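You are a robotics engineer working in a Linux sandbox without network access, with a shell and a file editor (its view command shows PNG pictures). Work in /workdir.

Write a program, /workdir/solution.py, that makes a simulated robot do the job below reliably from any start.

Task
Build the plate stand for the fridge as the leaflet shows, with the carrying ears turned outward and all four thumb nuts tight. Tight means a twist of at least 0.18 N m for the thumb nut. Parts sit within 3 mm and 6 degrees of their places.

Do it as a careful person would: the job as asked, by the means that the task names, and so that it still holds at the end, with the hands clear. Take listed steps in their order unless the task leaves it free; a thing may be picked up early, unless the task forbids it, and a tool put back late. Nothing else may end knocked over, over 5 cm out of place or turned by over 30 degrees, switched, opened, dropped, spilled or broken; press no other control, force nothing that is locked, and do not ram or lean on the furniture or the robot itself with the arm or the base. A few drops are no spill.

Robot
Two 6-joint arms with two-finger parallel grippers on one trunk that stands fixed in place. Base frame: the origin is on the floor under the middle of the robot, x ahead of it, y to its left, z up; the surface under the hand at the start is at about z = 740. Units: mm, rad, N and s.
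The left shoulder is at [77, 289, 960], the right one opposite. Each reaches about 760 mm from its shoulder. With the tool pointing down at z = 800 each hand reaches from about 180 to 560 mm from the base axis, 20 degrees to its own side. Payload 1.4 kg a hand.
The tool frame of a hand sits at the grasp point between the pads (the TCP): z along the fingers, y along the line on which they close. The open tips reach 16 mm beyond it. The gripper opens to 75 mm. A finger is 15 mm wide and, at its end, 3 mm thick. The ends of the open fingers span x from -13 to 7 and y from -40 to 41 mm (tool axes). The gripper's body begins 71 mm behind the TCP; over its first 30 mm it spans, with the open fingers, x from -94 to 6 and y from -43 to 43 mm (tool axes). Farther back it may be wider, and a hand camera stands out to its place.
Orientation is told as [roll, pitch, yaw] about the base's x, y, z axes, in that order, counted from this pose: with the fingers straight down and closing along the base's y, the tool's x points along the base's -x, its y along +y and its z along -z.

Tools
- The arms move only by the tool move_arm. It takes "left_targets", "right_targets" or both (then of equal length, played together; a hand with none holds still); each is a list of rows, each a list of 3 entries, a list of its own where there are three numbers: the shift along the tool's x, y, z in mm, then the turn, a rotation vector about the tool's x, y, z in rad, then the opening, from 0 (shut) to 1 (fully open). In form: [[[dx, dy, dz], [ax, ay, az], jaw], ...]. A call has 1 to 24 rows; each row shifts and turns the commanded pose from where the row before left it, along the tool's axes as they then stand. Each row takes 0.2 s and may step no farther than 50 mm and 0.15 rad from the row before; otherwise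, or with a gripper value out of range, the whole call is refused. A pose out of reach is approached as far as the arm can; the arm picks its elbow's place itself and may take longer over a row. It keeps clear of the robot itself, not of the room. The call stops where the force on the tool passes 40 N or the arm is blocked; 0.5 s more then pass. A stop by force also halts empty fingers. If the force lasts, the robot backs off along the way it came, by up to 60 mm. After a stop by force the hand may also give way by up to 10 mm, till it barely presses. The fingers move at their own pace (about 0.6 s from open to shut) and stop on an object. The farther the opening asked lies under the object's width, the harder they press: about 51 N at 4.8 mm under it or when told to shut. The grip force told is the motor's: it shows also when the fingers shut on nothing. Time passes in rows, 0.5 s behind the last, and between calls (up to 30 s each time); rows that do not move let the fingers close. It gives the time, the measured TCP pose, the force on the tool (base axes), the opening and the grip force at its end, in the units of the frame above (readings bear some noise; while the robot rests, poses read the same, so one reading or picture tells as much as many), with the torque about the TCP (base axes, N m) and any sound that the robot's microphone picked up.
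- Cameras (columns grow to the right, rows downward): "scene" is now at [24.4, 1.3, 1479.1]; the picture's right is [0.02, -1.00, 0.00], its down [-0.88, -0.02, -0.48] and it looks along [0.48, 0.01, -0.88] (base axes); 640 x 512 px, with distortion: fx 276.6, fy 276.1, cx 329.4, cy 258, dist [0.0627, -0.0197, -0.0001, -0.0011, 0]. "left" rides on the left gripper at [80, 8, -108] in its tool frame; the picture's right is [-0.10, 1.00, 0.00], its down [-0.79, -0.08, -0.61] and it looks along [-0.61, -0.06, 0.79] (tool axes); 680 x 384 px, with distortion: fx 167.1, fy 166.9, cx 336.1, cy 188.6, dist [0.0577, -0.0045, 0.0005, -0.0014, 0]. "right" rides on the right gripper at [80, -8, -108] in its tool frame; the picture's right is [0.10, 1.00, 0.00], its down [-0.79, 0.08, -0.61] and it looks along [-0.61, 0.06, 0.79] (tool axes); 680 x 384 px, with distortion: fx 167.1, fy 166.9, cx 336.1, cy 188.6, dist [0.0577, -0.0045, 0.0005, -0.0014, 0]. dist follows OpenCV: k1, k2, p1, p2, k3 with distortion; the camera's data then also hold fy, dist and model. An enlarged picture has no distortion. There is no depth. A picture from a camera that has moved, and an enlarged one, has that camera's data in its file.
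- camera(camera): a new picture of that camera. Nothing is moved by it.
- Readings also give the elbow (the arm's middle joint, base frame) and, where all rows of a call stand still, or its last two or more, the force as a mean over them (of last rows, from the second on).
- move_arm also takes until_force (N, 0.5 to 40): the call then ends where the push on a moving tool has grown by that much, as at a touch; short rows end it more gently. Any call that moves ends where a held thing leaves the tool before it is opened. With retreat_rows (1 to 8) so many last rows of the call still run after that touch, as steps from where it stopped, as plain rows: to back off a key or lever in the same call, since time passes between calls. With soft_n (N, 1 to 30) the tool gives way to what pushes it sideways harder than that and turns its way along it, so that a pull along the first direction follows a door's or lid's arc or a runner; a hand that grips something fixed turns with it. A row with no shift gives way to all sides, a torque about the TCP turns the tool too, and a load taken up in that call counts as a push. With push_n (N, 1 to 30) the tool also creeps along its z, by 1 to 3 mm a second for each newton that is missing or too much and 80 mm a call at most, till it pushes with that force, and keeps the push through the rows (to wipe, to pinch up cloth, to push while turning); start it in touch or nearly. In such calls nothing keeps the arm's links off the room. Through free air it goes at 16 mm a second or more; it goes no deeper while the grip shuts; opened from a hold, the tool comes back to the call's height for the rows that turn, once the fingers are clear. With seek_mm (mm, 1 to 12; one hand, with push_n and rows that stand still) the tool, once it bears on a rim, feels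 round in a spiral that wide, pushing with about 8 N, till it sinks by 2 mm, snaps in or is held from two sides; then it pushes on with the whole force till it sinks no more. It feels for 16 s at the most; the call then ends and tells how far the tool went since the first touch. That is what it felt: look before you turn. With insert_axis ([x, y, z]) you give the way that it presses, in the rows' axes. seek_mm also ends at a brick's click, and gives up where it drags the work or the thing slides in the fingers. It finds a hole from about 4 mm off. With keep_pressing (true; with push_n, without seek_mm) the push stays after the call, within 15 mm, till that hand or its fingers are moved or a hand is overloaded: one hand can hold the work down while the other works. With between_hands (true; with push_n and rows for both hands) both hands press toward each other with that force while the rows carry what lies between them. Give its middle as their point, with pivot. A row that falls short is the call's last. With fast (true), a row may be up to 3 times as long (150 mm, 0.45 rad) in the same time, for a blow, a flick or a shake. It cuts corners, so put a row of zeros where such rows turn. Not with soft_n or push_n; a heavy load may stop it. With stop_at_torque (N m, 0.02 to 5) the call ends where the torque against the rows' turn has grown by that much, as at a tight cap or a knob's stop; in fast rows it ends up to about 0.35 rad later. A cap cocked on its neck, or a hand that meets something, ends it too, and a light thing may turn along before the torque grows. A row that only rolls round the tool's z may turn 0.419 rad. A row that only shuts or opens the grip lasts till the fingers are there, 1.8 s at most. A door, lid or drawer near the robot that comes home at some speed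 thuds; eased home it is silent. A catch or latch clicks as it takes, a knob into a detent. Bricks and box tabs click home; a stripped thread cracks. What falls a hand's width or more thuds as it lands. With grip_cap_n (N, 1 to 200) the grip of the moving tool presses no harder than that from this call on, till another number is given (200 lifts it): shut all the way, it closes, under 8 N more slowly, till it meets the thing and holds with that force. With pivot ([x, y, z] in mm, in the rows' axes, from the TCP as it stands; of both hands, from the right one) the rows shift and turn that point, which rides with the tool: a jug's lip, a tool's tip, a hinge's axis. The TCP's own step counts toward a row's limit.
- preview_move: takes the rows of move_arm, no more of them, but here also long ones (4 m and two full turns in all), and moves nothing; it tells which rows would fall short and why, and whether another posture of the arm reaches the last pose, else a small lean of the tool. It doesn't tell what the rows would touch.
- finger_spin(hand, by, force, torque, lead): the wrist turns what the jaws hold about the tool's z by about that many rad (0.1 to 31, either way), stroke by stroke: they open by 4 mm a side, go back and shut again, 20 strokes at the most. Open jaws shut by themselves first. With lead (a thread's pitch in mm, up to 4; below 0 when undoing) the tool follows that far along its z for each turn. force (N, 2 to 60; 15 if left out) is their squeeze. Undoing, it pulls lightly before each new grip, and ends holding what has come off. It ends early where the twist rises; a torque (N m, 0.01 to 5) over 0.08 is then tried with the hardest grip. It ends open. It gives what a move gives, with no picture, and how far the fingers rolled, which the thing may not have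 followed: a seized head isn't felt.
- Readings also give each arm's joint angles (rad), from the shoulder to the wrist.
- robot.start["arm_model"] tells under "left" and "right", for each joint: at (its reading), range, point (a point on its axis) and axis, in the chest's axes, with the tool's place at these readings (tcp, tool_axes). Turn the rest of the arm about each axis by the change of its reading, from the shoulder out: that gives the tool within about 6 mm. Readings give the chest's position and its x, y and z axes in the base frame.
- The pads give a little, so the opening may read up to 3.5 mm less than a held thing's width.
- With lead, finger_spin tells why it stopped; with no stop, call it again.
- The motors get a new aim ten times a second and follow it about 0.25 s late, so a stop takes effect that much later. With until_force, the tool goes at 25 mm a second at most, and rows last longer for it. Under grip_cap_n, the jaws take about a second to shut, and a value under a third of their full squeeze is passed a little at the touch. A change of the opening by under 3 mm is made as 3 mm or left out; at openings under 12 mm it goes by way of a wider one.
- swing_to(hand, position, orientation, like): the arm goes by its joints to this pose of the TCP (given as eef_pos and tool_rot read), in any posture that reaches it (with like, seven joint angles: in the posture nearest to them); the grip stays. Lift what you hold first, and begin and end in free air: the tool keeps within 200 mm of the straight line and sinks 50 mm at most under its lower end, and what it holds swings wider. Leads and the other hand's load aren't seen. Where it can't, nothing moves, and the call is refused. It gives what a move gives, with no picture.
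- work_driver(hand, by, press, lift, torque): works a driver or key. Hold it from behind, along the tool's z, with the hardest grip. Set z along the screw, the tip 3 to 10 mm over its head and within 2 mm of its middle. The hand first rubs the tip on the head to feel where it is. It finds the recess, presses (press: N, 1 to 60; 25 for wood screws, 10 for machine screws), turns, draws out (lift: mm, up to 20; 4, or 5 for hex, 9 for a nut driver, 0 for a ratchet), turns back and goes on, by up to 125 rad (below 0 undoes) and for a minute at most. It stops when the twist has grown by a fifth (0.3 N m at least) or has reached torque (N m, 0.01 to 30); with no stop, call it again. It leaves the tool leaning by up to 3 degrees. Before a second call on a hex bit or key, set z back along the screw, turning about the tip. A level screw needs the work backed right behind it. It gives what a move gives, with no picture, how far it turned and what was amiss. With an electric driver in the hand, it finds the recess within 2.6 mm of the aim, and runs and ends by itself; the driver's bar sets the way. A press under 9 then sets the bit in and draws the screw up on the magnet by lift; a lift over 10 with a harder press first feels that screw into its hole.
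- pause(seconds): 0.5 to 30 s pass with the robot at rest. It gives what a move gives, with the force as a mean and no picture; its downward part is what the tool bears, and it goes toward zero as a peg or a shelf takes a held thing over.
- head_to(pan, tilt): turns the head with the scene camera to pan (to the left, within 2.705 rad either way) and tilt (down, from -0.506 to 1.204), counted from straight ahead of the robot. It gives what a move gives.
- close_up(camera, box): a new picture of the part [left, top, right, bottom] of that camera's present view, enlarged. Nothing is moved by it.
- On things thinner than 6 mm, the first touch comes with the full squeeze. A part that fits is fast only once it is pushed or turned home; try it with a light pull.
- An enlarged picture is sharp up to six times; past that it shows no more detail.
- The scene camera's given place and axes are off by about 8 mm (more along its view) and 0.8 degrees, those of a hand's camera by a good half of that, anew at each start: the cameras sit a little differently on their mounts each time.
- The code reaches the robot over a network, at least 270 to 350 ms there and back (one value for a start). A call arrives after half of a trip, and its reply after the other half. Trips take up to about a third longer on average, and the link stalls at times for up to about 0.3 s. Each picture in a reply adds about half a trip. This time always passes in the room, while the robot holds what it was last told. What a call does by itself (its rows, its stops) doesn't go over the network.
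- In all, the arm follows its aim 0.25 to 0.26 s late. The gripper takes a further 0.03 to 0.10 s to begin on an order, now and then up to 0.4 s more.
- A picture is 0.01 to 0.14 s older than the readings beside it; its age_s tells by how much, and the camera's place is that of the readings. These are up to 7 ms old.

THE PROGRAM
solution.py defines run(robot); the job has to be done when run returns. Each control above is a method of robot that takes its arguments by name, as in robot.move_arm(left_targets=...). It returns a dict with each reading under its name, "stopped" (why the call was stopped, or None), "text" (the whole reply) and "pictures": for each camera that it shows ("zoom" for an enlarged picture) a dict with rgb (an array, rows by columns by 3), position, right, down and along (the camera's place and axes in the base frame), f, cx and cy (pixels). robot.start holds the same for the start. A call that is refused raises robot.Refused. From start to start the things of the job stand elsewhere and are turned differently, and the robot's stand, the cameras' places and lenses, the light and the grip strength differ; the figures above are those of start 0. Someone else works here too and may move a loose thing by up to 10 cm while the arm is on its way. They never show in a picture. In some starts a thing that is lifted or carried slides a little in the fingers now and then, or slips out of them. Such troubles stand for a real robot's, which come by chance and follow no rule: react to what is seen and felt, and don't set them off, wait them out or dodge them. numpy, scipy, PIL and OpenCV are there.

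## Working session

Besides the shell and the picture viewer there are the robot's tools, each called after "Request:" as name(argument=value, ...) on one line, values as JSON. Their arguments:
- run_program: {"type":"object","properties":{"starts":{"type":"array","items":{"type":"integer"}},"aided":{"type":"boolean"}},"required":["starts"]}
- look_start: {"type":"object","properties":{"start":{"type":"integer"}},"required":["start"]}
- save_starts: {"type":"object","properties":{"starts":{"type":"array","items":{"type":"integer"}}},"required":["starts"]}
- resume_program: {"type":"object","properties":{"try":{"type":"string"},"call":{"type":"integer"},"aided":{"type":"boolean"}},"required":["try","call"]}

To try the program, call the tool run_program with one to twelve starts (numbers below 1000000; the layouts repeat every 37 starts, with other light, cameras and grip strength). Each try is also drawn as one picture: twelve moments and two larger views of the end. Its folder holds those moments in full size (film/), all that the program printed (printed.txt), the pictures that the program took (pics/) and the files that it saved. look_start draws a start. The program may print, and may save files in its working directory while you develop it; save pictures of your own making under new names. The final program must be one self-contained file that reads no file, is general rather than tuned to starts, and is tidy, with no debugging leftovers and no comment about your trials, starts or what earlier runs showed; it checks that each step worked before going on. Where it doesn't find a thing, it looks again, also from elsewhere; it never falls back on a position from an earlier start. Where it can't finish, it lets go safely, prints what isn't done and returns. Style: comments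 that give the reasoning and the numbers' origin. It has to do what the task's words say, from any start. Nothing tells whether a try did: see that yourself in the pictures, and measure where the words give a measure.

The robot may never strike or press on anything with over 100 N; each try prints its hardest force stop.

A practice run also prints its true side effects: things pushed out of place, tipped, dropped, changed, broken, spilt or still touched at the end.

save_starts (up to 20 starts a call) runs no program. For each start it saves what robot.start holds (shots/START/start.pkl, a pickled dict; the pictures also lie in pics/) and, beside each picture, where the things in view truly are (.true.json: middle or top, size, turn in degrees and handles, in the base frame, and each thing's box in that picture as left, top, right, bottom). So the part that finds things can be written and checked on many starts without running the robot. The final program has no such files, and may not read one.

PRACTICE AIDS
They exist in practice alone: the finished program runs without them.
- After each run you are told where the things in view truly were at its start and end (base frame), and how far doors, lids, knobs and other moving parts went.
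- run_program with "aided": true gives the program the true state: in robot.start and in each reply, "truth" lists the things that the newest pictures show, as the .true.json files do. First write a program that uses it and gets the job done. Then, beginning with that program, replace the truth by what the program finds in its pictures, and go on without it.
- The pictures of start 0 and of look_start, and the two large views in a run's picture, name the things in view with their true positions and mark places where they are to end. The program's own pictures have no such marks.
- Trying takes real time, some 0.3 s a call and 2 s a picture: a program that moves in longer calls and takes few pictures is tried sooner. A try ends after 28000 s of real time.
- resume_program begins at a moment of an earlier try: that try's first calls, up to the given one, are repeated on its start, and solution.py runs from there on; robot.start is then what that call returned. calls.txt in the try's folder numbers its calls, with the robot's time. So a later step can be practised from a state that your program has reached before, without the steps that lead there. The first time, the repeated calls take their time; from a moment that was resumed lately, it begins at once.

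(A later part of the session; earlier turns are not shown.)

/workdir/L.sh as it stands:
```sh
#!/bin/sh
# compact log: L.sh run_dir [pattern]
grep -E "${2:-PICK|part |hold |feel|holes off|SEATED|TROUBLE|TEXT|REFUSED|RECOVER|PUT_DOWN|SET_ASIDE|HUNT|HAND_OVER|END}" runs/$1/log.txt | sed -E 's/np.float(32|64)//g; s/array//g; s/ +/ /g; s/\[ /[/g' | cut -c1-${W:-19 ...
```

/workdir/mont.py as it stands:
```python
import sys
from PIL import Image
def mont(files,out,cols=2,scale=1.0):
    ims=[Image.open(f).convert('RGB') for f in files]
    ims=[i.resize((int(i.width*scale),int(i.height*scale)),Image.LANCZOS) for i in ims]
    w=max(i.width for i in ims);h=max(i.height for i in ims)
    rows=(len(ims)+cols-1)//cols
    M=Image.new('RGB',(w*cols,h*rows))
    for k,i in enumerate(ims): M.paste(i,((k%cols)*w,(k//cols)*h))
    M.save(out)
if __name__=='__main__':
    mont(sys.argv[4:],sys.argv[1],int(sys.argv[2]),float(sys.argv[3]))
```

```bash
cd /workdir; ls runs/024_start21/ov | sed -n '22,62p' | tr '\n' ' '; echo; W=200 ./L.sh 024_start21 "." | sed -n '/^\[84 /,/^\[97 /p;/^\[138 /,/^\[149 /p' | grep -v "travel\|STATE"; python3 mont.py /tmp/m.png 2 0.9 runs/024_start21/ov/0094_seated.jpg runs/024_start21/ov/0121_seated.jpg runs/024_start21/ov/0148_seated.jpg runs/024_start21/ov/0175_seated.jpg
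```

```text
0071_seated.jpg 0074_part.jpg 0079_hold.jpg 0082_hold.jpg 0083_stand.jpg 0085_stand.jpg 0088_hold.jpg 0089_stand.jpg 0093_stand.jpg 0094_seated.jpg 0097_stand.jpg 0098_seated.jpg 0101_part.jpg 0106_hold.jpg 0109_hold.jpg 0110_stand.jpg 0112_stand.jpg 0115_hold.jpg 0116_stand.jpg 0120_stand.jpg 0121_seated.jpg 0125_stand.jpg 0126_seated.jpg 0128_part.jpg 0133_hold.jpg 0136_hold.jpg 0137_stand.jpg 0139_stand.jpg 0142_hold.jpg 0143_stand.jpg 0147_stand.jpg 0148_seated.jpg 0152_survey.jpg 0155_part.jpg 0160_hold.jpg 0163_hold.jpg 0164_stand.jpg 0166_stand.jpg 0169_hold.jpg 0170_stand.jpg 0174_stand.jpg 
[84 t242] straight [284.67 -112.14 985.61] off [0.02 -0.06 -0.45] 0.2 deg F [-0.4 -0.5 1.2]
[85 t242] stand right [0.83 0.9 0.89] local [0.3 1.01 -1.06 0.06 -0.08 0.02] 
[85 t242] holes off [-0.07 -0.77] z [197.39] tilt 0.2 
[86 t248] feel 1.2 off [0. 0.71 -0.74] F [1.6 0. 1.1]
[87 t250] straight [284.15 -112.28 968.05] off [0.92 -0.96 -0.08] 0.3 deg F [-0.1 0.1 0.4]
[88 t250] hold right 16.3 good 0.86 n 187 vs grip [-1.03 -0.05 1.7 0.01 1.01 0.01] 
[89 t250] stand right [0.83 0.89 0.88] local [-0.37 -0.41 -0.47 0.04 -0.11 -0.06] 
[89 t250] holes off [0.41 0.28] z [179.58] tilt 0.1 
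[89 t250] LOWER
[90 t256] straight [285.13 -113.32 817.49] off [-0.83 0.42 -0.55] 0.7 deg F [-0.1 -0.1 1. ]
[90 t256] LET_GO
[92 t260] straight [296.17 -139.59 876.92] off [0.5 -0.22 -0.32] 0.7 deg F [-0.9 0.4 -1.6]
[93 t260] stand right [0.69 0.87 0.87] local [-0.31 1.03 -0.13 0.24 -0. -0.05] 
[94 t260] SEATED NOT short sleeve good 0.13 n 289 [-0.41 -0.61 158.95 0.22 0.45 -0.05] 
[97 t271] stand right [0.43 0.63 0.61] local [1.29 0.17 0.47 -0.14 -0.12 0.12] 
[138 t385] straight [253.09 125.79 987.6 ] off [-0.62 0.43 -3.71] 0.5 deg F [2.2 1.6 0.9]
[139 t385] stand right [0.84 0.85 0.86] local [1.16 -0.09 0.64 -0. -0.14 0.01] 
[139 t385] holes off [0.13 1.08] z [192.46] tilt 0.5 
[140 t390] feel 1.2 off [-0.68 0.52 -0.54] F [1.4 -1.2 -0.9]
[141 t392] straight [253.38 125.71 971.09] off [0.85 -0.62 -0.42] 0.3 deg F [1.5 0.3 1. ]
[142 t392] hold right 15.6 good 0.88 n 177 vs grip [-0.97 0.02 0.55 0.39 0.33 0.18] 
[143 t392] stand right [0.85 0.87 0.87] local [0.34 -0.69 0.39 0.01 -0.14 -0.02] 
[143 t392] holes off [0.03 0.83] z [179.47] tilt 0.4 
[143 t392] LOWER
[144 t399] straight [254.74 125.25 819.92] off [0.25 0.6 1.66] 0.3 deg F [0.2 0.8 0.7]
[144 t399] LET_GO
[146 t402] straight [272.51 103.85 879.67] off [0.42 1.32 -2.12] 0.3 deg F [0.6 0.6 -0.1]
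[147 t402] stand right [0.65 0.89 0.89] local [0.26 -0.53 1.1 0.02 -0.11 -0.01] 
[148 t402] SEATED NOT short sleeve good 0.13 n 259 [-0.01 0.76 159.88 0.06 0.06 -0.01] 
[148 t402] TROUBLE in lower the short sleeve isn't in its place [1. 0.13]
[148 t402] RECOVER
```

View /tmp/m.png

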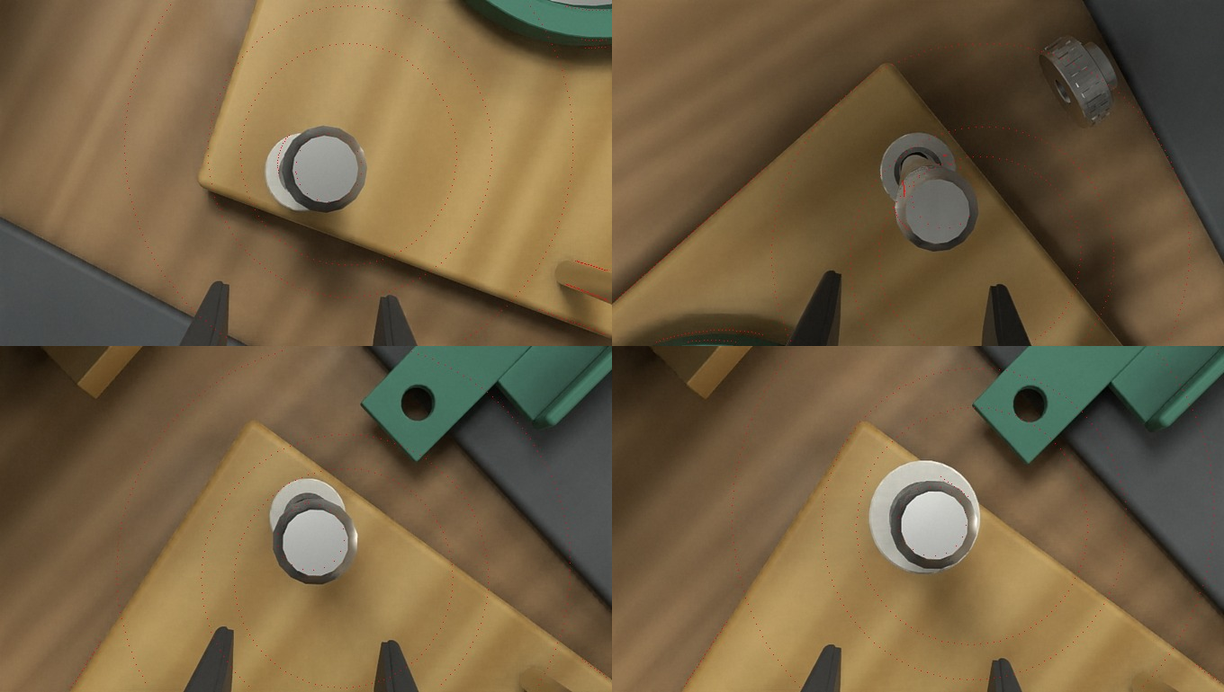

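```bash
cd /workdir; ls; wc -l p/*.py; cat build.sh; cat L.sh; cat ed.py
```

```text
L.sh
__pycache__
build.sh
bundle.py
data.py
dev.py
devrun.py
e1.py
ed.py
exp1.py
exp2.py
exp3.py
exp4.py
exp5.py
kin.py
mont.py
nuts.sh
p
p_bak1
p_bak2
p_bak3
p_bak4
pics
runs
shots
solution.py
src
start0
sv.sh
t_bar.py
t_base.py
t_base2.py
t_base3.py
t_bundle.py
t_cal.py
t_cal2.py
t_chart.py
t_col.py
t_col2.py
t_dims.py
t_e2.py
t_ear.py
t_err.py
t_far.py
t_far2.py
t_far3.py
t_fing.py
t_fing2.py
t_first.py
t_flow.py
t_fr.py
t_grip.py
t_h13.py
t_hold0.py
t_load.py
t_maps.py
t_n14.py
t_n7.py
t_n8.py
t_nd.py
t_nd2.py
t_nd3.py
t_nd4.py
t_np.py
t_nutcol.py
t_nuts.py
t_nutview.py
t_pitch.py
t_pl.py
t_pl2.py
t_plan.py
t_prev.py
t_prev2.py
t_prev3.py
t_prev4.py
t_prev5.py
t_prev6.py
t_s17.py
t_s18.py
t_sl2.py
t_sleeve.py
t_stand.py
t_survey.py
t_sv2.py
t_tilt.py
t_wh.py
tab.py
tmp
   142 p/10_geometry.py
   273 p/20_shapes.py
   268 p/30_vision.py
   248 p/40_survey.py
   121 p/50_calibration.py
   241 p/60_arms.py
   540 p/70_planning.py
   781 p/80_job.py
  2614 total
#!/bin/sh
cd /workdir; cat p/[1-9]*.py "$@" > ${OUT:-solution.py}
#!/bin/sh
# compact log: L.sh run_dir [pattern]
grep -E "${2:-PICK|part |hold |feel|holes off|SEATED|TROUBLE|TEXT|REFUSED|RECOVER|PUT_DOWN|SET_ASIDE|HUNT|HAND_OVER|END}" runs/$1/log.txt | sed -E 's/np.float(32|64)//g; s/array//g; s/ +/ /g; s/\[ /[/g' | cut -c1-${W:-190}
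def sub(f,a,b,n=1):
    import glob
    f=glob.glob(f'/workdir/p/{f}*.py')[0] if f[0].isdigit() else f
    s=open(f).read(); assert s.count(a)>=1,(f,a); assert n==0 or s.count(a)==n,(f,a,s.count(a)); open(f,'w').write(s.replace(a,b))
```

```bash
cd /workdir; cat p/80_job.py
```

```text
# --------------------------------------------------------------------------------------- job

PITCH = 1.25  # of the rods' M8 thread
RUN_DOWN = 38.5  # from the thread's start, a nut needs six turns to get to its ear (rad)
TIGHT = 0.18  # as the task asks (N m)
TWIST_DOUBT = 0.1  # by how much friction and noise can make a twist read too high
NUT_OPEN = 38.0  # the jaws' opening between strokes
OFF_NUT = 24.0  # raised by this much from a nut, the fingertips are 1 cm over the rod's end
HOVER = 5.0  # a part is lined up this far over the rod's end
STAND_POINTS = np.array([(1.12 * x, 1.65 * y, 0) for x, y in RODS] + [(x, y, ROD_TOP) for x, y in RODS])


def park_pose(arm):
    """Up and to the side, out of the head camera's view of the table."""
    return shift(330, 400 * arm.sign, 1170) @ turn(2, 0.3 * arm.sign) @ turn(1, -1.1) @ DOWN


class Job:
    def __init__(self, robot):
        self.rig = Rig(robot)
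        self.cal, self.arms = self.rig.cal, self.rig.arms
        self.chart = None
        self.parts = []  # the loose ones
        self.seated = []  # (kind, pose in the stand's frame)
        self.lined_up = None  # (arm, kind, place) while a part is over its rods
        self.started, self.to_turn = None, 0.0  # the place of a nut that isn't tight yet, and how far it has to go
        self.failed = []  # where a tool was in grips that came to nothing
        self.ghosts = []  # where a part seemed to be, but wasn't on a closer look
        self.homes = {}  # for each kind, round what point its parts lay at first
        self.searched = []  # the places at which a hand's camera has looked for missing parts
        self.surveyed = False  # whether nothing has been taken away since the head camera's last look

    # ---- what is where

    @property
    def group(self):
        return [(STAND.body, np.eye(4))] + [(kind.body, Y) for kind, Y in self.seated]

    @property
    def wanted(self):
        """How many parts of each kind must lie about."""
        gone = [kind for kind, _ in self.seated] + [arm.part.kind for arm in self.arms if arm.part]
        return {kind: count - gone.count(kind) for kind, count in KIT.items()}

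    def stand_things(self):
        return [(body, self.cal.stand() @ Y) for body, Y in self.group]

    def loose(self, without=None):
        return [part.thing for part in self.parts if part is not without]

    def room(self, arm=None, without=None):
        other = arm and self.rig.other(arm)
        return Room(self.chart, self.stand_things() + self.loose(without) + (self.in_hand(other) if arm else []), other)

    def in_hand(self, arm):
        return [(arm.part.kind.body, arm.pose @ inv(arm.hold))] if arm.part else []

    def take_in_stand(self, name, q, view, fit):
        if not self.cal.saw_stand(name, q, view.camera, fit):
            self.cal.move_stand(fit.X)
            self.cal.saw_stand(name, q, view.camera, fit)

    def survey(self):
        """Parks the arms and finds the stand and the loose parts with the head camera."""
        for arm in self.arms:
            self.park(arm)
        picture = self.rig.overview()
        view = self.rig.scene_view(picture)
        fit = view.fit(self.group, self.cal.stand(), LEVEL, others=self.loose()) if self.chart else None
        if fit is None or fit.good < SURE:
            fit = max(filter(None, (fit, find_stand(view, self.group[1:]))), key=lambda f: f.good)
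            if fit.good < LIKELY:
                raise Trouble("the base isn't to be seen")
            self.cal.move_stand(fit.X)
        self.take_in_stand("scene", None, view, fit)
        view = self.rig.scene_view(picture)
        self.chart = Chart(view, self.stand_things() + self.loose())
        more = {kind: count + (count > 0) * sum(g.kind is kind for g in self.ghosts) for kind, count in self.wanted.items()}
        found = search(view, self.chart, self.cal.stand(), self.stand_things(), more)
        # What a hand's camera has seen is known better.
        close = [part for part in self.parts if part.close]
        found = [part for part in found if not any(part.is_near(other) for other in self.ghosts + close)]
        missed = [part for part in self.parts if not any(part.is_near(other) for other in close + found)]
        for part in missed:
            # One that no longer shows is doubtful, unless the stand hides it now.
            if view.hidden(put(part.X, part.kind.corners), self.stand_things(), 3).mean() < 0.3:
                part.good = min(part.good, LIKELY) - 0.02
        self.keep(close + found + missed)
        self.chart, self.surveyed = Chart(view, self.stand_things() + self.loose()), True

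    def keep(self, parts):
        """Takes the surest so many of each kind for the loose parts."""
        parts = sorted(parts, key=lambda p: (not p.close, -p.good))
        self.parts = [part for kind, count in self.wanted.items() for part in [p for p in parts if p.kind is kind][:count]]
        for kind in {part.kind for part in self.parts} - self.homes.keys():
            self.homes[kind] = np.median([p.centre for p in self.parts if p.kind is kind], axis=0)

    def look_closer(self, kind, target):
        """Finds the parts of a kind round a point anew, with a hand's camera from as nearly above as it can get."""
        options = []
        for arm, distance in itertools.product(self.arms, (220, 300, 400)):
            for T in viewpoints(self.room(), arm, target, distance)[1]:
                sight = unit(put(T @ self.cal.mounts[arm.side], np.zeros(3)) - target)
                options.append((np.arccos(sight[2]) + distance / 400 + angle_between(T, park_pose(arm)) / 8, arm, T))
        if not options:
            return
        _, arm, T = min(options, key=lambda option: option[0])
        self.go(arm, T, FULL)
        view = self.rig.look(arm, target + np.array([(x, y, 0) for x in (-110, 110) for y in (-110, 110)]), 200)
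        in_view = [p for p in self.parts if p.kind is kind and view.inside(view.pixels(put(p.X, kind.corners))).mean() > 0.4]
        rest = [p for p in self.parts if p not in in_view]
        found = search(view, self.chart, self.cal.stand(), self.stand_things() + [p.thing for p in rest], {kind: self.wanted[kind]})
        found = [part for part in found if part.good > SEEN]
        for part in found:
            part.close = True
        for part in in_view:
            if not any(part.is_near(other) for other in found):
                part.close, part.good = False, min(part.good, LIKELY) - 0.1
                (rest if part.good > DOUBTFUL else self.ghosts).append(part)
        self.keep(found + rest)

    def hunt(self, kind):
        """Looks closer at the next piece of the table, first where such parts lay and behind the stand. False if none is left."""
        targets = np.array([(x, y, TABLE) for x in (290, 460, 630) for y in np.arange(-480, 481, 160)])
        likely = np.array([self.cal.stand()[:3, 3] + (120, 0, 0), *([self.homes[kind]] if kind in self.homes else [])])
        for target in targets[norm(targets[:, None] - likely, axis=2).min(1).argsort()]:
            if not any(norm(target - place) < 50 for place in self.searched):
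                self.searched.append(target)
                self.look_closer(kind, target)
                return True
        return False

    def see_stand(self, arm, view=None, also=()):
        """The stand's pose as a hand's camera sees it now."""
        view = view or self.rig.look(arm, put(self.cal.stand(), STAND_POINTS))
        others = [*also, *self.in_hand(arm), *hand_at(self.rig.other(arm).pose, self.rig.other(arm).opening)]
        fit = find_stand_again(view, self.group[1:], self.cal.stand(), others)
        if fit.good < LIKELY:
            raise Trouble("the base isn't where it was")
        # The parts in it have play, so the last word goes to its board and rods.
        others += [(body, fit.X @ Y) for body, Y in self.group[1:]]
        fit = view.fit(self.group[:1], fit.X, (3, 3, 3, 0.01, 0.01, 0.01), others=others, widths=(3, 2, 2))
        self.take_in_stand(arm.side, arm.read, view, fit)
        moved = self.cal.camera(arm.side, arm.read) @ inv(view.camera)
        fit = view.fit(self.group[:1], fit.X, (1, 1, 1, 0.002, 0.002, 0.002), inv(moved) @ self.cal.stand(), others=others, widths=(2, 2))
        view.move(moved)
        return moved @ fit.X

    def see_part(self, arm, part):
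        """Finds a loose part, and those next to it, anew in a hand's camera."""
        reach = part.centre + 30 * np.vstack([np.eye(3), -np.eye(3)])
        view = self.rig.look(arm, np.vstack([put(part.X, part.kind.corners), reach]), 120)
        near = [p for p in self.parts if p is not part and norm(p.centre - part.centre) < 70]
        for p in [*near, part]:
            others = [MOUNT, *self.stand_things(), *self.loose(p)]
            X, good = find_again(view, p, others, thorough=p is part)
            if good > (SURE if p is not part else SEEN if p.kind is NUT else LIKELY):
                p.X, p.close = X, p is part
            elif p is part:
                self.parts.remove(part)
                self.ghosts.append(part)
                raise Trouble(f"the {part.kind.name} isn't where it was")

    def see_hold(self, arm):
        """Measures how a part sits in the fingers."""
        self.check_hold(arm)
        kind, tool = arm.part.kind, arm.pose
        view = self.rig.look(arm, put(tool @ inv(arm.hold), kind.corners), 130)
        fit = find_held(view, kind, tool, arm.hold)
        arm.hold = inv(fit.X) @ tool
        return fit

    def holds(self, arm, askew=0.0):
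        # The pads give, so a held thing may read up to 3.5 mm thin.
        return -4.5 < arm.opening - arm.grip.width < 3 + askew

    def check_hold(self, arm, askew=0.0):
        if not self.holds(arm, askew):
            name, arm.part = arm.part.kind.name, None
            raise Trouble(f"the {name} isn't in the hand as it should be")

    # ---- moves

    def go(self, arm, T, opening=None):
        """Takes a hand to T by a free way, once the other one is out of the way."""
        other = self.rig.other(arm)
        if other.jaw > 0 or other.part:
            self.park(other)
        self.travel(arm, T, opening)

    def travel(self, arm, T, opening=None):
        self.rig.get_in_step(arm)
        if opening is not None:
            arm.jaw = min(opening, FULL)
        goal = arm.solve(T)
        postures = None if np.isnan(goal).any() else self.room(arm).route(arm, goal)
        if postures is None:
            raise Trouble(f"the {arm.side} hand has no free way")
        arm.way_out = None
        self.rig.follow({arm: arm.sweep(postures)}, free=True)
        arm.way_out = T

    def park(self, arm):
        if norm((arm.pose - park_pose(arm))[:3, 3]) > 40:
            self.travel(arm, park_pose(arm))

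    def straight(self, arm, T, step=15.0, free=False):
        self.rig.follow({arm: arm.line(T, step)}, free)

    def approach(self, arm, T):
        """Goes straight to T in two moves; the first shows how the joints lag on this way."""
        near = T.copy()
        near[:3, 3] += 0.45 * (arm.pose - T)[:3, 3]
        self.straight(arm, near, free=True)
        self.straight(arm, T, 10)
        if norm((arm.pose - T)[:3, 3]) > 9:
            arm.in_step = False
            raise Trouble(f"the {arm.side} hand doesn't get to its grip")

    def begin(self):
        for arm in self.arms:
            self.rig.get_in_step(arm)
            # The hands start over the rods. Tipping them outward as they rise keeps them in reach.
            T = turn(1, -0.4) @ arm.pose
            T[:3, 3] = arm.pose[:3, 3] + (30, 0, 50)
            self.rig.follow({arm: arm.sweep([arm.solve(T), arm.solve(park_pose(arm))])}, free=True)
        self.rig.call("head_to", pan=0.0, tilt=1.03)

    def calibrate(self, arm):
        """Shows a hand's camera the stand from four postures that differ as much as they can."""
        q, T = viewpoints(self.room(), arm, put(self.cal.stand(), (0, 0, 80)), 340)
        lens, chosen, pictures = self.rig.lenses[arm.side], [], []
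        novelty = -norm(q - np.median(q, axis=0), axis=1)
        while len(chosen) < 4:
            chosen.append(novelty.argmax())
            novelty = norm((q[:, None] - q[chosen]) * [2, 2, 2, 1, 1, 0.5], axis=2).min(1)
        for k in sorted(chosen, key=lambda k: T[k, 2, 2]):
            self.go(arm, T[k], FULL)
            pictures.append(self.rig.snap(arm.side, lens["f"] * np.array([-1, -1, 1, 0.13]) + [lens["cx"], lens["cy"]] * 2))
            self.see_stand(arm, self.rig.hand_view(arm, pictures[-1]))
        self.cal.saw_fingertips(arm.side, pictures, arm.opening)

    # ---- the base

    def bring_stand_near(self):
        """Carries the base to where every nut can be reached from straight above."""
        while overreach(self.arms, self.cal.stand()) > 8:
            here = self.cal.stand()
            for goal, blockers in itertools.islice(stand_goals(self.chart, self.parts, self.arms, here), 30):
                plan = carry_plan(self.chart, [p.thing for p in self.parts if p not in blockers], self.group, self.arms, here, goal)
                if plan:
                    break
            else:
                # With fewer parts about, there may be a way later on.
                return
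            # Next to the finished stand, a part may be out of any hand's way.
            built = [(STAND.body, goal)] + [(kind.body, goal @ Y) for kind, places in STEPS for Y in places]
            blockers += [p for p in self.parts if norm(p.centre - goal[:3, 3]) < 330 and p not in blockers
                         and not can_take(Room(self.chart, built), self.arms, p) and can_take(self.room(without=p), self.arms, p)]
            if blockers:
                self.set_aside(blockers[0], [(STAND.body, X) for X in carried(here, goal, 0, (0.5, 1))])
            else:
                self.carry_stand(goal, *plan)
                self.survey()

    def carry_stand(self, goal, lift, holds):
        for arm, (hold, before, _) in holds.items():
            self.go(arm, self.cal.stand() @ before, 22)
            stand = self.see_stand(arm)
            self.approach(arm, stand @ hold)
            self.rig.set_jaws({arm: 0})
            if not 5 < arm.opening < 11:
                raise Trouble("a hand has missed its rod")
        here = self.cal.stand()
        rows = max(norm((goal - here)[:3, 3]), 130 * angle_between(here, goal)) / 9
        up = eased(lift / 8)
        way = np.array([*(shift(z=s * lift) @ here for s in up), *carried(here, goal, lift, eased(rows)),
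                        *(shift(z=(1 - s) * lift) @ goal for s in up)])
        try:
            self.rig.follow({arm: arm.solve(way @ hold) for arm, (hold, _, _) in holds.items()})
        except Trouble:
            # Stopped on the way: it is set down where it is.
            poses = [arm.pose @ inv(hold) for arm, (hold, _, _) in holds.items()]
            x, y, z = np.mean(poses, axis=0)[:3, 3]
            goal = shift(x, y, TABLE) @ turn(2, yaw_of(sum(poses)))
< truncated lines 286-486 >
...         aside = radius * size * np.array([np.cos(k), np.sin(k)])
            poses.append(shift(*aside) @ X @ turn(2, 0.7 * swing * size * np.sin(1.5 * k)))
        path = arm.solve(np.array(poses) @ arm.hold)
        if np.isnan(path).any():
            raise Trouble(f"the {arm.side} hand's way is out of reach")
        self.rig.follow({arm: path})

    def seat(self, arm, plan):
        """Lines the held part up over its rods, lowers it and lets go."""
        kind, planned = arm.part.kind, self.cal.stand()
        Y = inv(planned) @ plan["part"]
        top = BOSS_TOP if kind is RING else ROD_TOP
        entry = top - Y[2, 3]
        self.go(arm, shift(z=plan["clear"]) @ plan["part"] @ arm.hold)
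        self.lined_up, amend = (arm, kind, Y), np.zeros(3)
        self.see_hold(arm)
        stand = self.see_stand(arm)
        if norm(put(stand, STAND_POINTS) - put(planned, STAND_POINTS), axis=1).max() > 12:
            raise Trouble("the base has been moved")

        def over(height):
            return stand @ shift(*amend) @ shift(z=height) @ Y @ arm.hold

        for radius in (1.2, 2.0, 3.0, 2.0, 3.0):
            self.straight(arm, over(entry + HOVER), 12, free=True)
            stand = self.see_stand(arm)
            arm.way_out = over(plan["clear"])
            # The arm gives about 1 mm for each newton, so 6 mm too deep is a light touch.
            self.feel_down(arm, over(entry - (10 if kind is NUT else 6)) @ inv(arm.hold), radius)
            if kind is not NUT:
                self.straight(arm, over(max(entry - 12, -2)), 4)
            self.cal.move_stand(self.cal.stand(), 1)
            self.see_hold(arm)
            stand = self.see_stand(arm)
            holes = put(inv(stand) @ arm.pose @ inv(arm.hold), kind.holes)
            # A hole that is lower than the rod's end, and not beside the rod, is on it.
            near = norm((holes - put(Y, kind.holes))[:, :2], axis=1).max() < 6
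            if near and holes[:, 2].max() - amend[2] < top - {RING: 2.5, NUT: 3.5}.get(kind, 6):
                break
            if near and kind in (SHORT, LONG, NUT):
                # It bears on the rod's end. That tells its distance from the camera better than its size does.
                ray = holes[0] - (inv(stand) @ self.cal.camera(arm.side, arm.read))[:3, 3]
                amend = ray * np.clip(holes[0, 2] - top, -2, 5) / min(ray[2], -0.6 * norm(ray))
            self.straight(arm, over(entry + HOVER + 8), 8)
            self.see_hold(arm)
        else:
            raise Trouble(f"the {kind.name} doesn't go on")
        if kind is NUT:
            self.has_seated(kind, Y)
            arm.part = None
            return self.screw(arm, arm.pose @ inv(arm.hold))
        self.lower(arm, plan, over(0), Y)

    def lower(self, arm, plan, home, Y):
        """Takes a part that is on its rods down to its place Y, where the tool is at `home`, and lets go."""
        part, hold, height = arm.part, arm.hold, np.inf
        before = plan["before"] @ inv(plan["tool"]) @ shift(z=plan["drop"]) @ home
        for attempt in range(3):
            if attempt:
                # It hangs on its rods: the hand goes back to it the way it left.
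                self.parts.append(Part(part.kind, self.cal.stand() @ shift(z=height) @ Y))
                try:
                    self.go(arm, before, arm.grip.width + 9)
                finally:
                    self.parts.pop()
                self.approach(arm, shift(z=max(height, plan["drop"])) @ home)
                self.rig.set_jaws({arm: 0})
                self.has_taken(arm, part, arm.grip.as_held(hold), arm.pose)
            # A sleeve's chamfer leads it over the rod's shoulder; a flat part has to feel its way.
            for radius in (1.2, 2.0, 3.0) * (len(part.kind.holes) > 1 or attempt > 0):
                T = shift(z=max(plan["drop"] - 3, min(SHOULDER - Y[2, 3], height) - 6)) @ home
                self.feel_down(arm, T @ inv(arm.hold), radius)
                if (arm.pose - T)[2, 3] < 4.5:
                    break
            self.straight(arm, shift(z=plan["drop"] - 1) @ home, 10)
            self.let_go(arm, before)
            height = self.height_in_stand(arm, part.kind, Y)
            if height is None:
                raise Trouble(f"the {part.kind.name} isn't in its place")
            # The camera tells a height to 2.5 mm.
            if height < 2.5 + attempt:
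                return self.has_seated(part.kind, Y)
        raise Trouble(f"the {part.kind.name} is stuck on its way down")

    def has_seated(self, kind, Y):
        self.seated.append((kind, Y))
        self.lined_up, self.searched = None, []
        if kind is NUT:
            self.started, self.to_turn = Y, RUN_DOWN

    def see_seat(self, arm, kind, Y):
        """How high over its place a hand's camera shows a part from where it is; None if it isn't there."""
        X = self.see_stand(arm, also=[(kind.body, self.cal.stand() @ Y)]) @ Y
        view = self.rig.look(arm, put(X, kind.corners), 130)
        # It may also have caught on the boss or on the rod's shoulder.
        for caught in (0, (BOSS_TOP if kind is RING else SHOULDER) - Y[2, 3]):
            fit = view.fit([(kind.body, np.eye(4))], shift(z=caught) @ X, (1, 1, 3, 0.01, 0.01, 0.01),
                           others=self.stand_things(), widths=(8, 6, 4, 3, 2, 2))
            # Besides its play on the rod, a part seems up to 4 mm off along the line of sight.
            off = kind.centre(fit.X) - kind.centre(X)
            if fit.count > 40 and fit.good > (SURE if caught else LIKELY) and norm(off[:2]) < 5.5 and off[2] > -5:
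                return off[2]
        return None

    def height_in_stand(self, arm, kind, Y, look_here=True):
        """Looks for a part at its place; if it doesn't show, then also from the two sides that show most of it."""
        self.cal.move_stand(self.cal.stand(), 1)
        height = self.see_seat(arm, kind, Y) if look_here else None
        if height is not None:
            return height
        X, things = self.cal.stand() @ Y, self.stand_things()
        self.parts.append(Part(kind, X))
        try:
            _, T = viewpoints(self.room(), arm, kind.centre(X), 220)
            eyes = (T @ self.cal.mounts[arm.side])[:, :3, 3]
            shown = np.array([np.mean(~hidden(eye, put(X, kind.corners), things, -0.5)) for eye in eyes])
            # From straight above, a part's height doesn't show.
            shown -= 0.5 * unit(eyes - kind.centre(X))[:, 2] ** 4
            for _ in range(min(2, len(T))):
                k = shown.argmax()
                self.go(arm, T[k], FULL)
                height = self.see_seat(arm, kind, Y)
                if height is not None:
                    break
                shown -= ramp(norm(eyes - eyes[k], axis=1), 200, 0)
            return height
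        finally:
            self.parts.pop()

    # ---- nuts

    def see_nut(self, arm, X):
        """The nut between the fingers anew; it stays upright and turned as X is."""
        view = self.rig.look(arm, put(X, NUT.corners), 130)
        fit = find_held(view, NUT, arm.pose, inv(X) @ arm.pose)
        if fit.good < LIKELY or abs(arm.opening - NUT.grips[0].width) > 4.5:
            raise Trouble("the fingers have lost the nut")
        return shift(*(NUT.centre(fit.X) - NUT.centre(X))) @ X

    def turn_nut(self, arm, X, at, start, end, squeeze):
        """Goes back from an angle to the start with open jaws, grips the nut at X, and turns it clockwise to the end."""
        path, jaws = [], []
        if start != at:
            back = rolling(arm, X, at, start, 0.42)
            path, jaws = [arm.q, *back, back[-1], back[-1]], [NUT_OPEN] * (len(back) + 2)
        # Leading it down by half a millimetre more for each rad makes the thread catch.
        forth = rolling(arm, X, start, end, 0.33, (PITCH / (2 * np.pi) + 0.5) * (end - start))
        self.rig.follow({arm: np.vstack([*path, forth])}, jaws=jaws + [0], fast=True, grip_cap_n=squeeze)

    def tighten(self, arm, X, at, start):
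        """Turns on with the full grip in small steps; tells the greatest twist, and the angle reached.

        On a tight nut the pads slip at 0.1 to 0.6 N m, by where they are on its twelve flats,
        so the steps go on for a good flat. Each adds 0.15 N m at most.
        """
        most = 0.0
        for _ in range(13):
            self.turn_nut(arm, X, at, start, start + 0.05, 200)
            at = start = start + 0.05
            most = max(most, arm.torque - TWIST_DOUBT)
            if most > 1.5 * TIGHT:
                break
        return most, at

    def screw(self, arm, X):
        """Runs the nut at X, which the fingers are on, down its rod and tightens it."""
        X = upright(X)
        arm.way_out = shift(z=OFF_NUT) @ X @ NUT.grips[0].held
        (first, last), at, start = stroke(arm, X), 0.0, 0.0
        for _ in range(6):
            while self.to_turn > 0:
                # So light a grip just slips when the nut gets home.
                self.turn_nut(arm, X, at, start, last, 10)
                self.to_turn -= last - start
                X, at, start = self.see_nut(arm, X), last, first
            most, at = self.tighten(arm, X, at, max(first, (first + last) / 2 - 0.35))
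            height = (inv(self.see_stand(arm) @ self.started) @ X)[2, 3]
            if most > TIGHT:
                break
            self.to_turn, start = max(4.0, (height - 2) * 2 * np.pi / PITCH), first
        self.rig.set_jaws({arm: NUT_OPEN})
        arm.way_out = shift(z=OFF_NUT) @ arm.pose
        self.straight(arm, arm.way_out, 12)
        # The camera tells a nut's height to 2.5 mm.
        if most < TIGHT or height > 4:
            raise Trouble("a nut doesn't get tight on its ear")
        self.started, self.searched = None, []
        print(f"A thumb nut is tight, with a twist of {most:.2f} N m or more.")

    def screw_anew(self):
        """Takes hold of the nut that has been started, if it is still on its rod, and goes on with it."""
        Y, grip = self.started, NUT.grips[0]
        rest = [(kind, place) for kind, place in self.seated if place is not Y]
        things = [(STAND.body, self.cal.stand())] + [(kind.body, self.cal.stand() @ place) for kind, place in rest]
        ways = {arm: fits(Room(self.chart, things + self.loose()), arm, NUT, self.cal.stand(), Y, [grip]) for arm in self.arms}
        arm = min(ways, key=lambda arm: ways[arm].cost[0])
        if np.isinf(ways[arm].cost[0]):
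            raise Trouble("no hand gets at a nut that isn't tight")
        X = ways[arm][0]["part"]
        self.go(arm, shift(z=OFF_NUT + 6) @ X @ grip.held, NUT_OPEN)
        X = shift(z=3) @ self.see_stand(arm) @ inv(self.cal.stand()) @ X
        fit = find_in_air(self.rig.look(arm, put(X, NUT.corners), 130), NUT, X, [])
        if fit.good < SEEN:
            self.seated, self.started = rest, None
            raise Trouble("a nut has come off its rod")
        X = shift(*(NUT.centre(fit.X) - NUT.centre(X))) @ X
        self.approach(arm, X @ grip.held)
        self.rig.set_jaws({arm: 0}, 10)
        self.screw(arm, X)

    # ---- the whole

    def open_places(self, kind, places):
        """Those of a step's places that are still empty."""
        return [place for place in places
                if not any(k is kind and norm(kind.centre(Y) - kind.centre(place)) < 5 for k, Y in self.seated)]

    def back_out(self):
        """Takes the hands straight out of whatever they are in; only a well held part comes along."""
        for arm in self.arms:
            if arm.part and not self.holds(arm):
                arm.part = None
            if not arm.part and arm.jaw == 0:
                self.rig.set_jaws({arm: max(arm.opening, arm.grip.width if arm.grip else 0) + 10})
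            if arm.way_out is not None and apart(arm.way_out, arm.pose) > 10:
                T, arm.way_out = arm.way_out, None
                self.straight(arm, T, 10)

    def recover(self):
        """After a step has gone wrong: looks at the table anew and empties the hands."""
        self.back_out()
        self.survey()
        for arm in self.arms:
            if arm.part:
                self.lined_up = None
                self.put_down(arm, [(spot, 0.0) for spot in spots(self.room(), arm.part.kind, 20)] + [(arm.part, 30.0)])
        if self.lined_up:
            # A part that has slipped out over its rod may have slid into its place.
            (arm, kind, Y), self.lined_up = self.lined_up, None
            height = 0.0 if kind is NUT else self.height_in_stand(arm, kind, Y, look_here=False)
            if height is not None and height < 4:
                self.has_seated(kind, Y)
                self.survey()
            elif height is not None:
                # It hangs at the rod's end, from where it can be lifted off like any loose part.
                self.keep([Part(kind, shift(z=height) @ self.cal.stand() @ Y, close=True), *self.parts])

    def persist(self, step, *arguments):
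        """Does a step, anew after each setback."""
        for attempt in range(6):
            try:
                if attempt:
                    self.recover()
                return step(*arguments)
            except SETBACKS as setback:
                last = setback
        raise last

    def assemble(self):
        for kind, places in STEPS:
            if self.open_places(kind, places) and kind in (RING, BAR, NUT):
                self.persist(self.survey)
            # Enough for each part to need two stops, a search and its way cleared.
            for _ in range(8 * len(places) + 20):
                if not self.open_places(kind, places) and self.started is None:
                    break
                self.persist(self.advance, kind, places)
            else:
                raise Trouble(f"the {kind.name} gets no nearer to its place")

    def build(self):
        try:
            self.persist(self.begin)
            self.persist(self.survey)
            for arm in self.arms:
                self.persist(self.calibrate, arm)
            self.assemble()
            self.persist(self.survey)
        except SETBACKS as setback:
            self.give_up(setback)
        else:
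            print("The plate stand is built, and its four thumb nuts are tight.")

    def give_up(self, setback):
        """Puts down what is held, takes the hands away, and tells what is left to do."""
        self.lined_up = None
        for step in (self.recover, self.back_out, *(functools.partial(self.park, arm) for arm in self.arms)):
            with contextlib.suppress(*SETBACKS):
                step()
        left = [f"{len(self.open_places(*step))} x {step[0].name}" for step in STEPS if self.open_places(*step)]
        print(f"Not finished, as {setback}. Still to fit: {', '.join(left) or 'nothing'}.",
              "One nut isn't tight." * (self.started is not None))


def run(robot):
    Job(robot).build()
```

```bash
cd /workdir; sed -n 284,490p p/80_job.py
```

```text
            x, y, z = np.mean(poses, axis=0)[:3, 3]
            goal = shift(x, y, TABLE) @ turn(2, yaw_of(sum(poses)))
            way = np.array([shift(z=(1 - s) * (z - TABLE)) @ goal for s in up])
            self.rig.follow({arm: arm.solve(way @ hold) for arm, (hold, _, _) in holds.items()})
        finally:
            self.cal.move_stand(goal, 15)
            for arm, (_, _, after) in holds.items():
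                arm.way_out = goal @ after
        self.rig.set_jaws({arm: 22 for arm in holds})
        for arm in holds:
            self.straight(arm, arm.way_out)
            self.travel(arm, park_pose(arm))

    # ---- parts

    def choose(self, kind, places):
        """The loose part of a kind that is easiest to bring to one of the places, the arm for it, and the way on."""
        options = []
        for part in self.parts:
            if part.kind is kind:
                room = self.room(without=part)
                options.append((part, room, {arm: takes(room, arm, part, kind.grips, failed=self.failed).cost for arm in self.arms}))
        options = [o for o in options if np.isfinite(list(o[2].values())).any()]
        options.sort(key=lambda o: np.min(list(o[2].values())) + 3 * (1 - o[0].good))
        best = np.inf, None
        for part, room, take in options:
            onward = Onward(room, self.arms, kind, self.cal.stand(), places)
            if min((take[arm] + onward.cost[arm]).min() for arm in self.arms) > Onward.EASY:
                onward.allow_stops(self.shelves(kind))
            for arm in self.arms:
                if (take[arm] + onward.cost[arm]).min() < best[0]:
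                    best = (take[arm] + onward.cost[arm]).min(), (part, arm, onward)
            if best[0] < Onward.EASY + Onward.STOP:
                break
        return best[1]

    def shelves(self, kind):
        """Places on the stand where a part can be put down for the other hand: for nuts, the upper bars."""
        bars = [Y for k, Y in self.seated if k is BAR and Y[2, 3] > LOWER_BARS + 10]
        return [Part(kind, self.cal.stand() @ Y @ shift(z=11)) for Y in bars if kind is NUT]

    def pick(self, arm, part, onward):
        """Takes a part by the grip that costs least, with `onward` counted in for each."""
        grips, tried = part.kind.grips, []
        for _ in range(5):
            take = takes(self.room(without=part), arm, part, grips, failed=self.failed, tried=tried)
            g = (take.cost + onward).argmin()
            if np.isinf(take.cost[g] + onward[g]):
                raise Trouble(f"the {part.kind.name} can't be taken as it lies")
            plan, opening = take[g], grips[g].span + 14
            if tried and apart(plan["before"], arm.pose) < 30:
                break
            self.go(arm, plan["before"], opening)
            if not behind_plate(arm, arm.pose, part.centre):
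                self.see_part(arm, part)
            tried.append(plan["tool"])
        else:
            raise Trouble(f"the {part.kind.name} looks different from each side")
        arm.jaw = opening
        self.failed.append(plan["tool"])
        part.close = self.surveyed = False
        self.approach(arm, plan["tool"])
        self.rig.set_jaws({arm: 0})
        self.parts.remove(part)
        self.has_taken(arm, part, grips[g], plan["tool"])
        arm.way_out = shift(z=LIFT) @ plan["tool"]
        self.straight(arm, arm.way_out, 10)
        self.see_hold(arm)
        self.failed.pop()

    def has_taken(self, arm, part, grip, aimed):
        """Notes how a part is held: the jaws centre it and set it square, but leave the hand's other errors."""
        arm.part, arm.grip = part, grip
        arm.hold = grip.held @ twist(untwist(inv(aimed) @ arm.pose) * [1, 0, 1, 0, 1, 0])
        # One that is taken askew may not be free to turn till it is lifted.
        self.check_hold(arm, grip.span - grip.width)

    def hand_over(self, giver, onward):
        """Passes a part to the other hand in the air; that turns it over if need be."""
        taker, part = self.rig.other(giver), giver.part
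        X, grip, hold = meeting(self.chart, self.stand_things() + self.loose(), giver, onward)
        self.go(giver, X @ giver.hold)
        giver.way_out = None
        self.see_hold(giver)
        X = giver.pose @ inv(giver.hold)
        self.travel(taker, X @ hold @ shift(z=-BACK), grip.width + 14)
        for back in (25, 0):
            view = self.rig.look(taker, put(X, part.kind.corners), 130)
            fit = find_in_air(view, part.kind, X, hand_at(giver.pose, giver.opening))
            if fit.good < LIKELY:
                raise Trouble(f"the {taker.side} hand doesn't see the {part.kind.name} that is held out")
            X = fit.X
            self.straight(taker, X @ hold @ shift(z=-back), 8, free=back > 0)
        self.rig.set_jaws({taker: 0})
        self.has_taken(taker, part, grip, X @ hold)
        taker.way_out = None
        self.let_go(giver, giver.pose @ shift(z=-BACK))
        self.see_hold(taker)

    def let_go(self, arm, before):
        part, opening = arm.part, arm.grip.width + 9
        self.rig.set_jaws({arm: opening})
        arm.part, arm.way_out = None, before
        self.straight(arm, before, 12)
        return part

    def best_stop(self, arm, stops):
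        """How to put the held part on the stop that costs least, of some (spot, cost from there); or None."""
        room, grip, best = self.room(), arm.grip.as_held(arm.hold), (np.inf, None)
        for spot, rest in stops:
            down = takes(room, arm, spot, [grip], letting_go=True)
            if down.cost[0] + rest < best[0]:
                best = down.cost[0] + rest, down[0]
        return best[1]

    def put_down(self, arm, stops):
        plan = self.best_stop(arm, stops)
        if plan is None:
            raise Trouble(f"there is no place to put the {arm.part.kind.name} down")
        self.go(arm, shift(z=LIFT) @ plan["tool"])
        self.see_hold(arm)
        T = plan["part"] @ arm.grip.release @ arm.hold
        self.straight(arm, shift(z=6) @ T, 10, free=True)
        # A millimetre too deep, so that it surely stands; the arm gives.
        self.straight(arm, shift(z=-1) @ T, 4)
        part = self.let_go(arm, plan["before"] @ inv(plan["tool"]) @ T)
        self.parts.append(Part(part.kind, plan["part"]))

    def set_aside(self, part, keep_free):
        """Puts a part that is in the way somewhere else."""
        room = self.room(without=part)
        places = spots(Room(self.chart, self.stand_things() + self.loose() + keep_free), part.kind, 10)
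        options = []
        for arm in self.arms:
            onward = np.min([takes(room, arm, place, part.kind.grips, True).cost for place in places], axis=0)
            options.append(((takes(room, arm, part, part.kind.grips).cost + onward).min(), arm, onward))
        _, arm, onward = min(options, key=lambda o: o[0])
        self.pick(arm, part, onward)
        self.put_down(arm, [(place, 0.0) for place in places])

    def in_the_way(self, part):
        """A loose part that can be taken, and has to go before this one can; or None."""
        def free(p, without):
            return can_take(Room(self.chart, self.stand_things() + [q.thing for q in self.parts if q not in without]), self.arms, p)

        near = sorted((p for p in self.parts if 0 < norm(p.centre - part.centre) < 280), key=lambda p: norm(p.centre - part.centre))
        if not free(part, [part, *near]):
            return None
        for p in near[::-1]:
            if free(part, [part, *(q for q in near if q is not p)]):
                near.remove(p)
        return next((p for p in near if free(p, [p])), None)

    def make_available(self, kind):
        """When no part of a kind can be taken: looks closer at one, clears the way to one, or looks for more."""
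        if not self.surveyed:
            return self.survey()
        stuck = [part for part in self.parts if part.kind is kind]
        for part in stuck:
            if not part.close and not any(norm(part.centre - place) < 20 for place in self.searched):
                self.searched.append(part.centre)
                return self.look_closer(kind, part.centre)
        for part in stuck:
            blocker = self.in_the_way(part)
            if blocker:
                return self.set_aside(blocker, [(part.kind.body, shift(x, y) @ part.X) for x in (-180, -90, 0) for y in (-60, 0, 60)])
        if not self.hunt(kind):
            self.ghosts, self.searched = [], []
            raise Trouble(f"no {kind.name} can be found and taken")

    def advance(self, kind, places):
        """Brings one part to one of the open places, or a stop nearer to it."""
        if self.started is not None:
            return self.screw_anew()
        places = self.open_places(kind, places)
        if not places:
            return None
        self.bring_stand_near()
        chosen = self.choose(kind, places)
        if chosen is None:
            return self.make_available(kind)
        part, arm, onward = chosen
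        self.pick(arm, part, onward.cost[arm])
        for _ in range(2):
            room, grip = self.room(), arm.grip.as_held(arm.hold)
            way = min((fits(room, arm, kind, self.cal.stand(), place, [grip]) for place in places), key=lambda way: way.cost[0])
            if way.cost[0] < 3 * Onward.EASY:
                return self.seat(arm, way[0])
            onward.allow_stops(self.shelves(kind))
            if not self.best_stop(arm, onward.stops):
                onward.add_stops(arm, grip)
            if self.best_stop(arm, onward.stops):
                break
            self.hand_over(arm, onward.in_one_hand[self.rig.other(arm)])
            arm = self.rig.other(arm)
        self.put_down(arm, onward.stops)

    def feel_down(self, arm, X, radius):
        """Lowers the held part to X and circles there, so that its holes find the rods if it bears on them."""
        swing = radius / ROD_X * (len(arm.part.kind.holes) > 1)
        poses = [shift(z=z) @ X for z in (7, 4, 2)]
        for k, size in enumerate(np.interp(range(15), (0, 4, 11, 14), (0.3, 1, 1, 0))):
            aside = radius * size * np.array([np.cos(k), np.sin(k)])
            poses.append(shift(*aside) @ X @ turn(2, 0.7 * swing * size * np.sin(1.5 * k)))
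        path = arm.solve(np.array(poses) @ arm.hold)
        if np.isnan(path).any():
            raise Trouble(f"the {arm.side} hand's way is out of reach")
```

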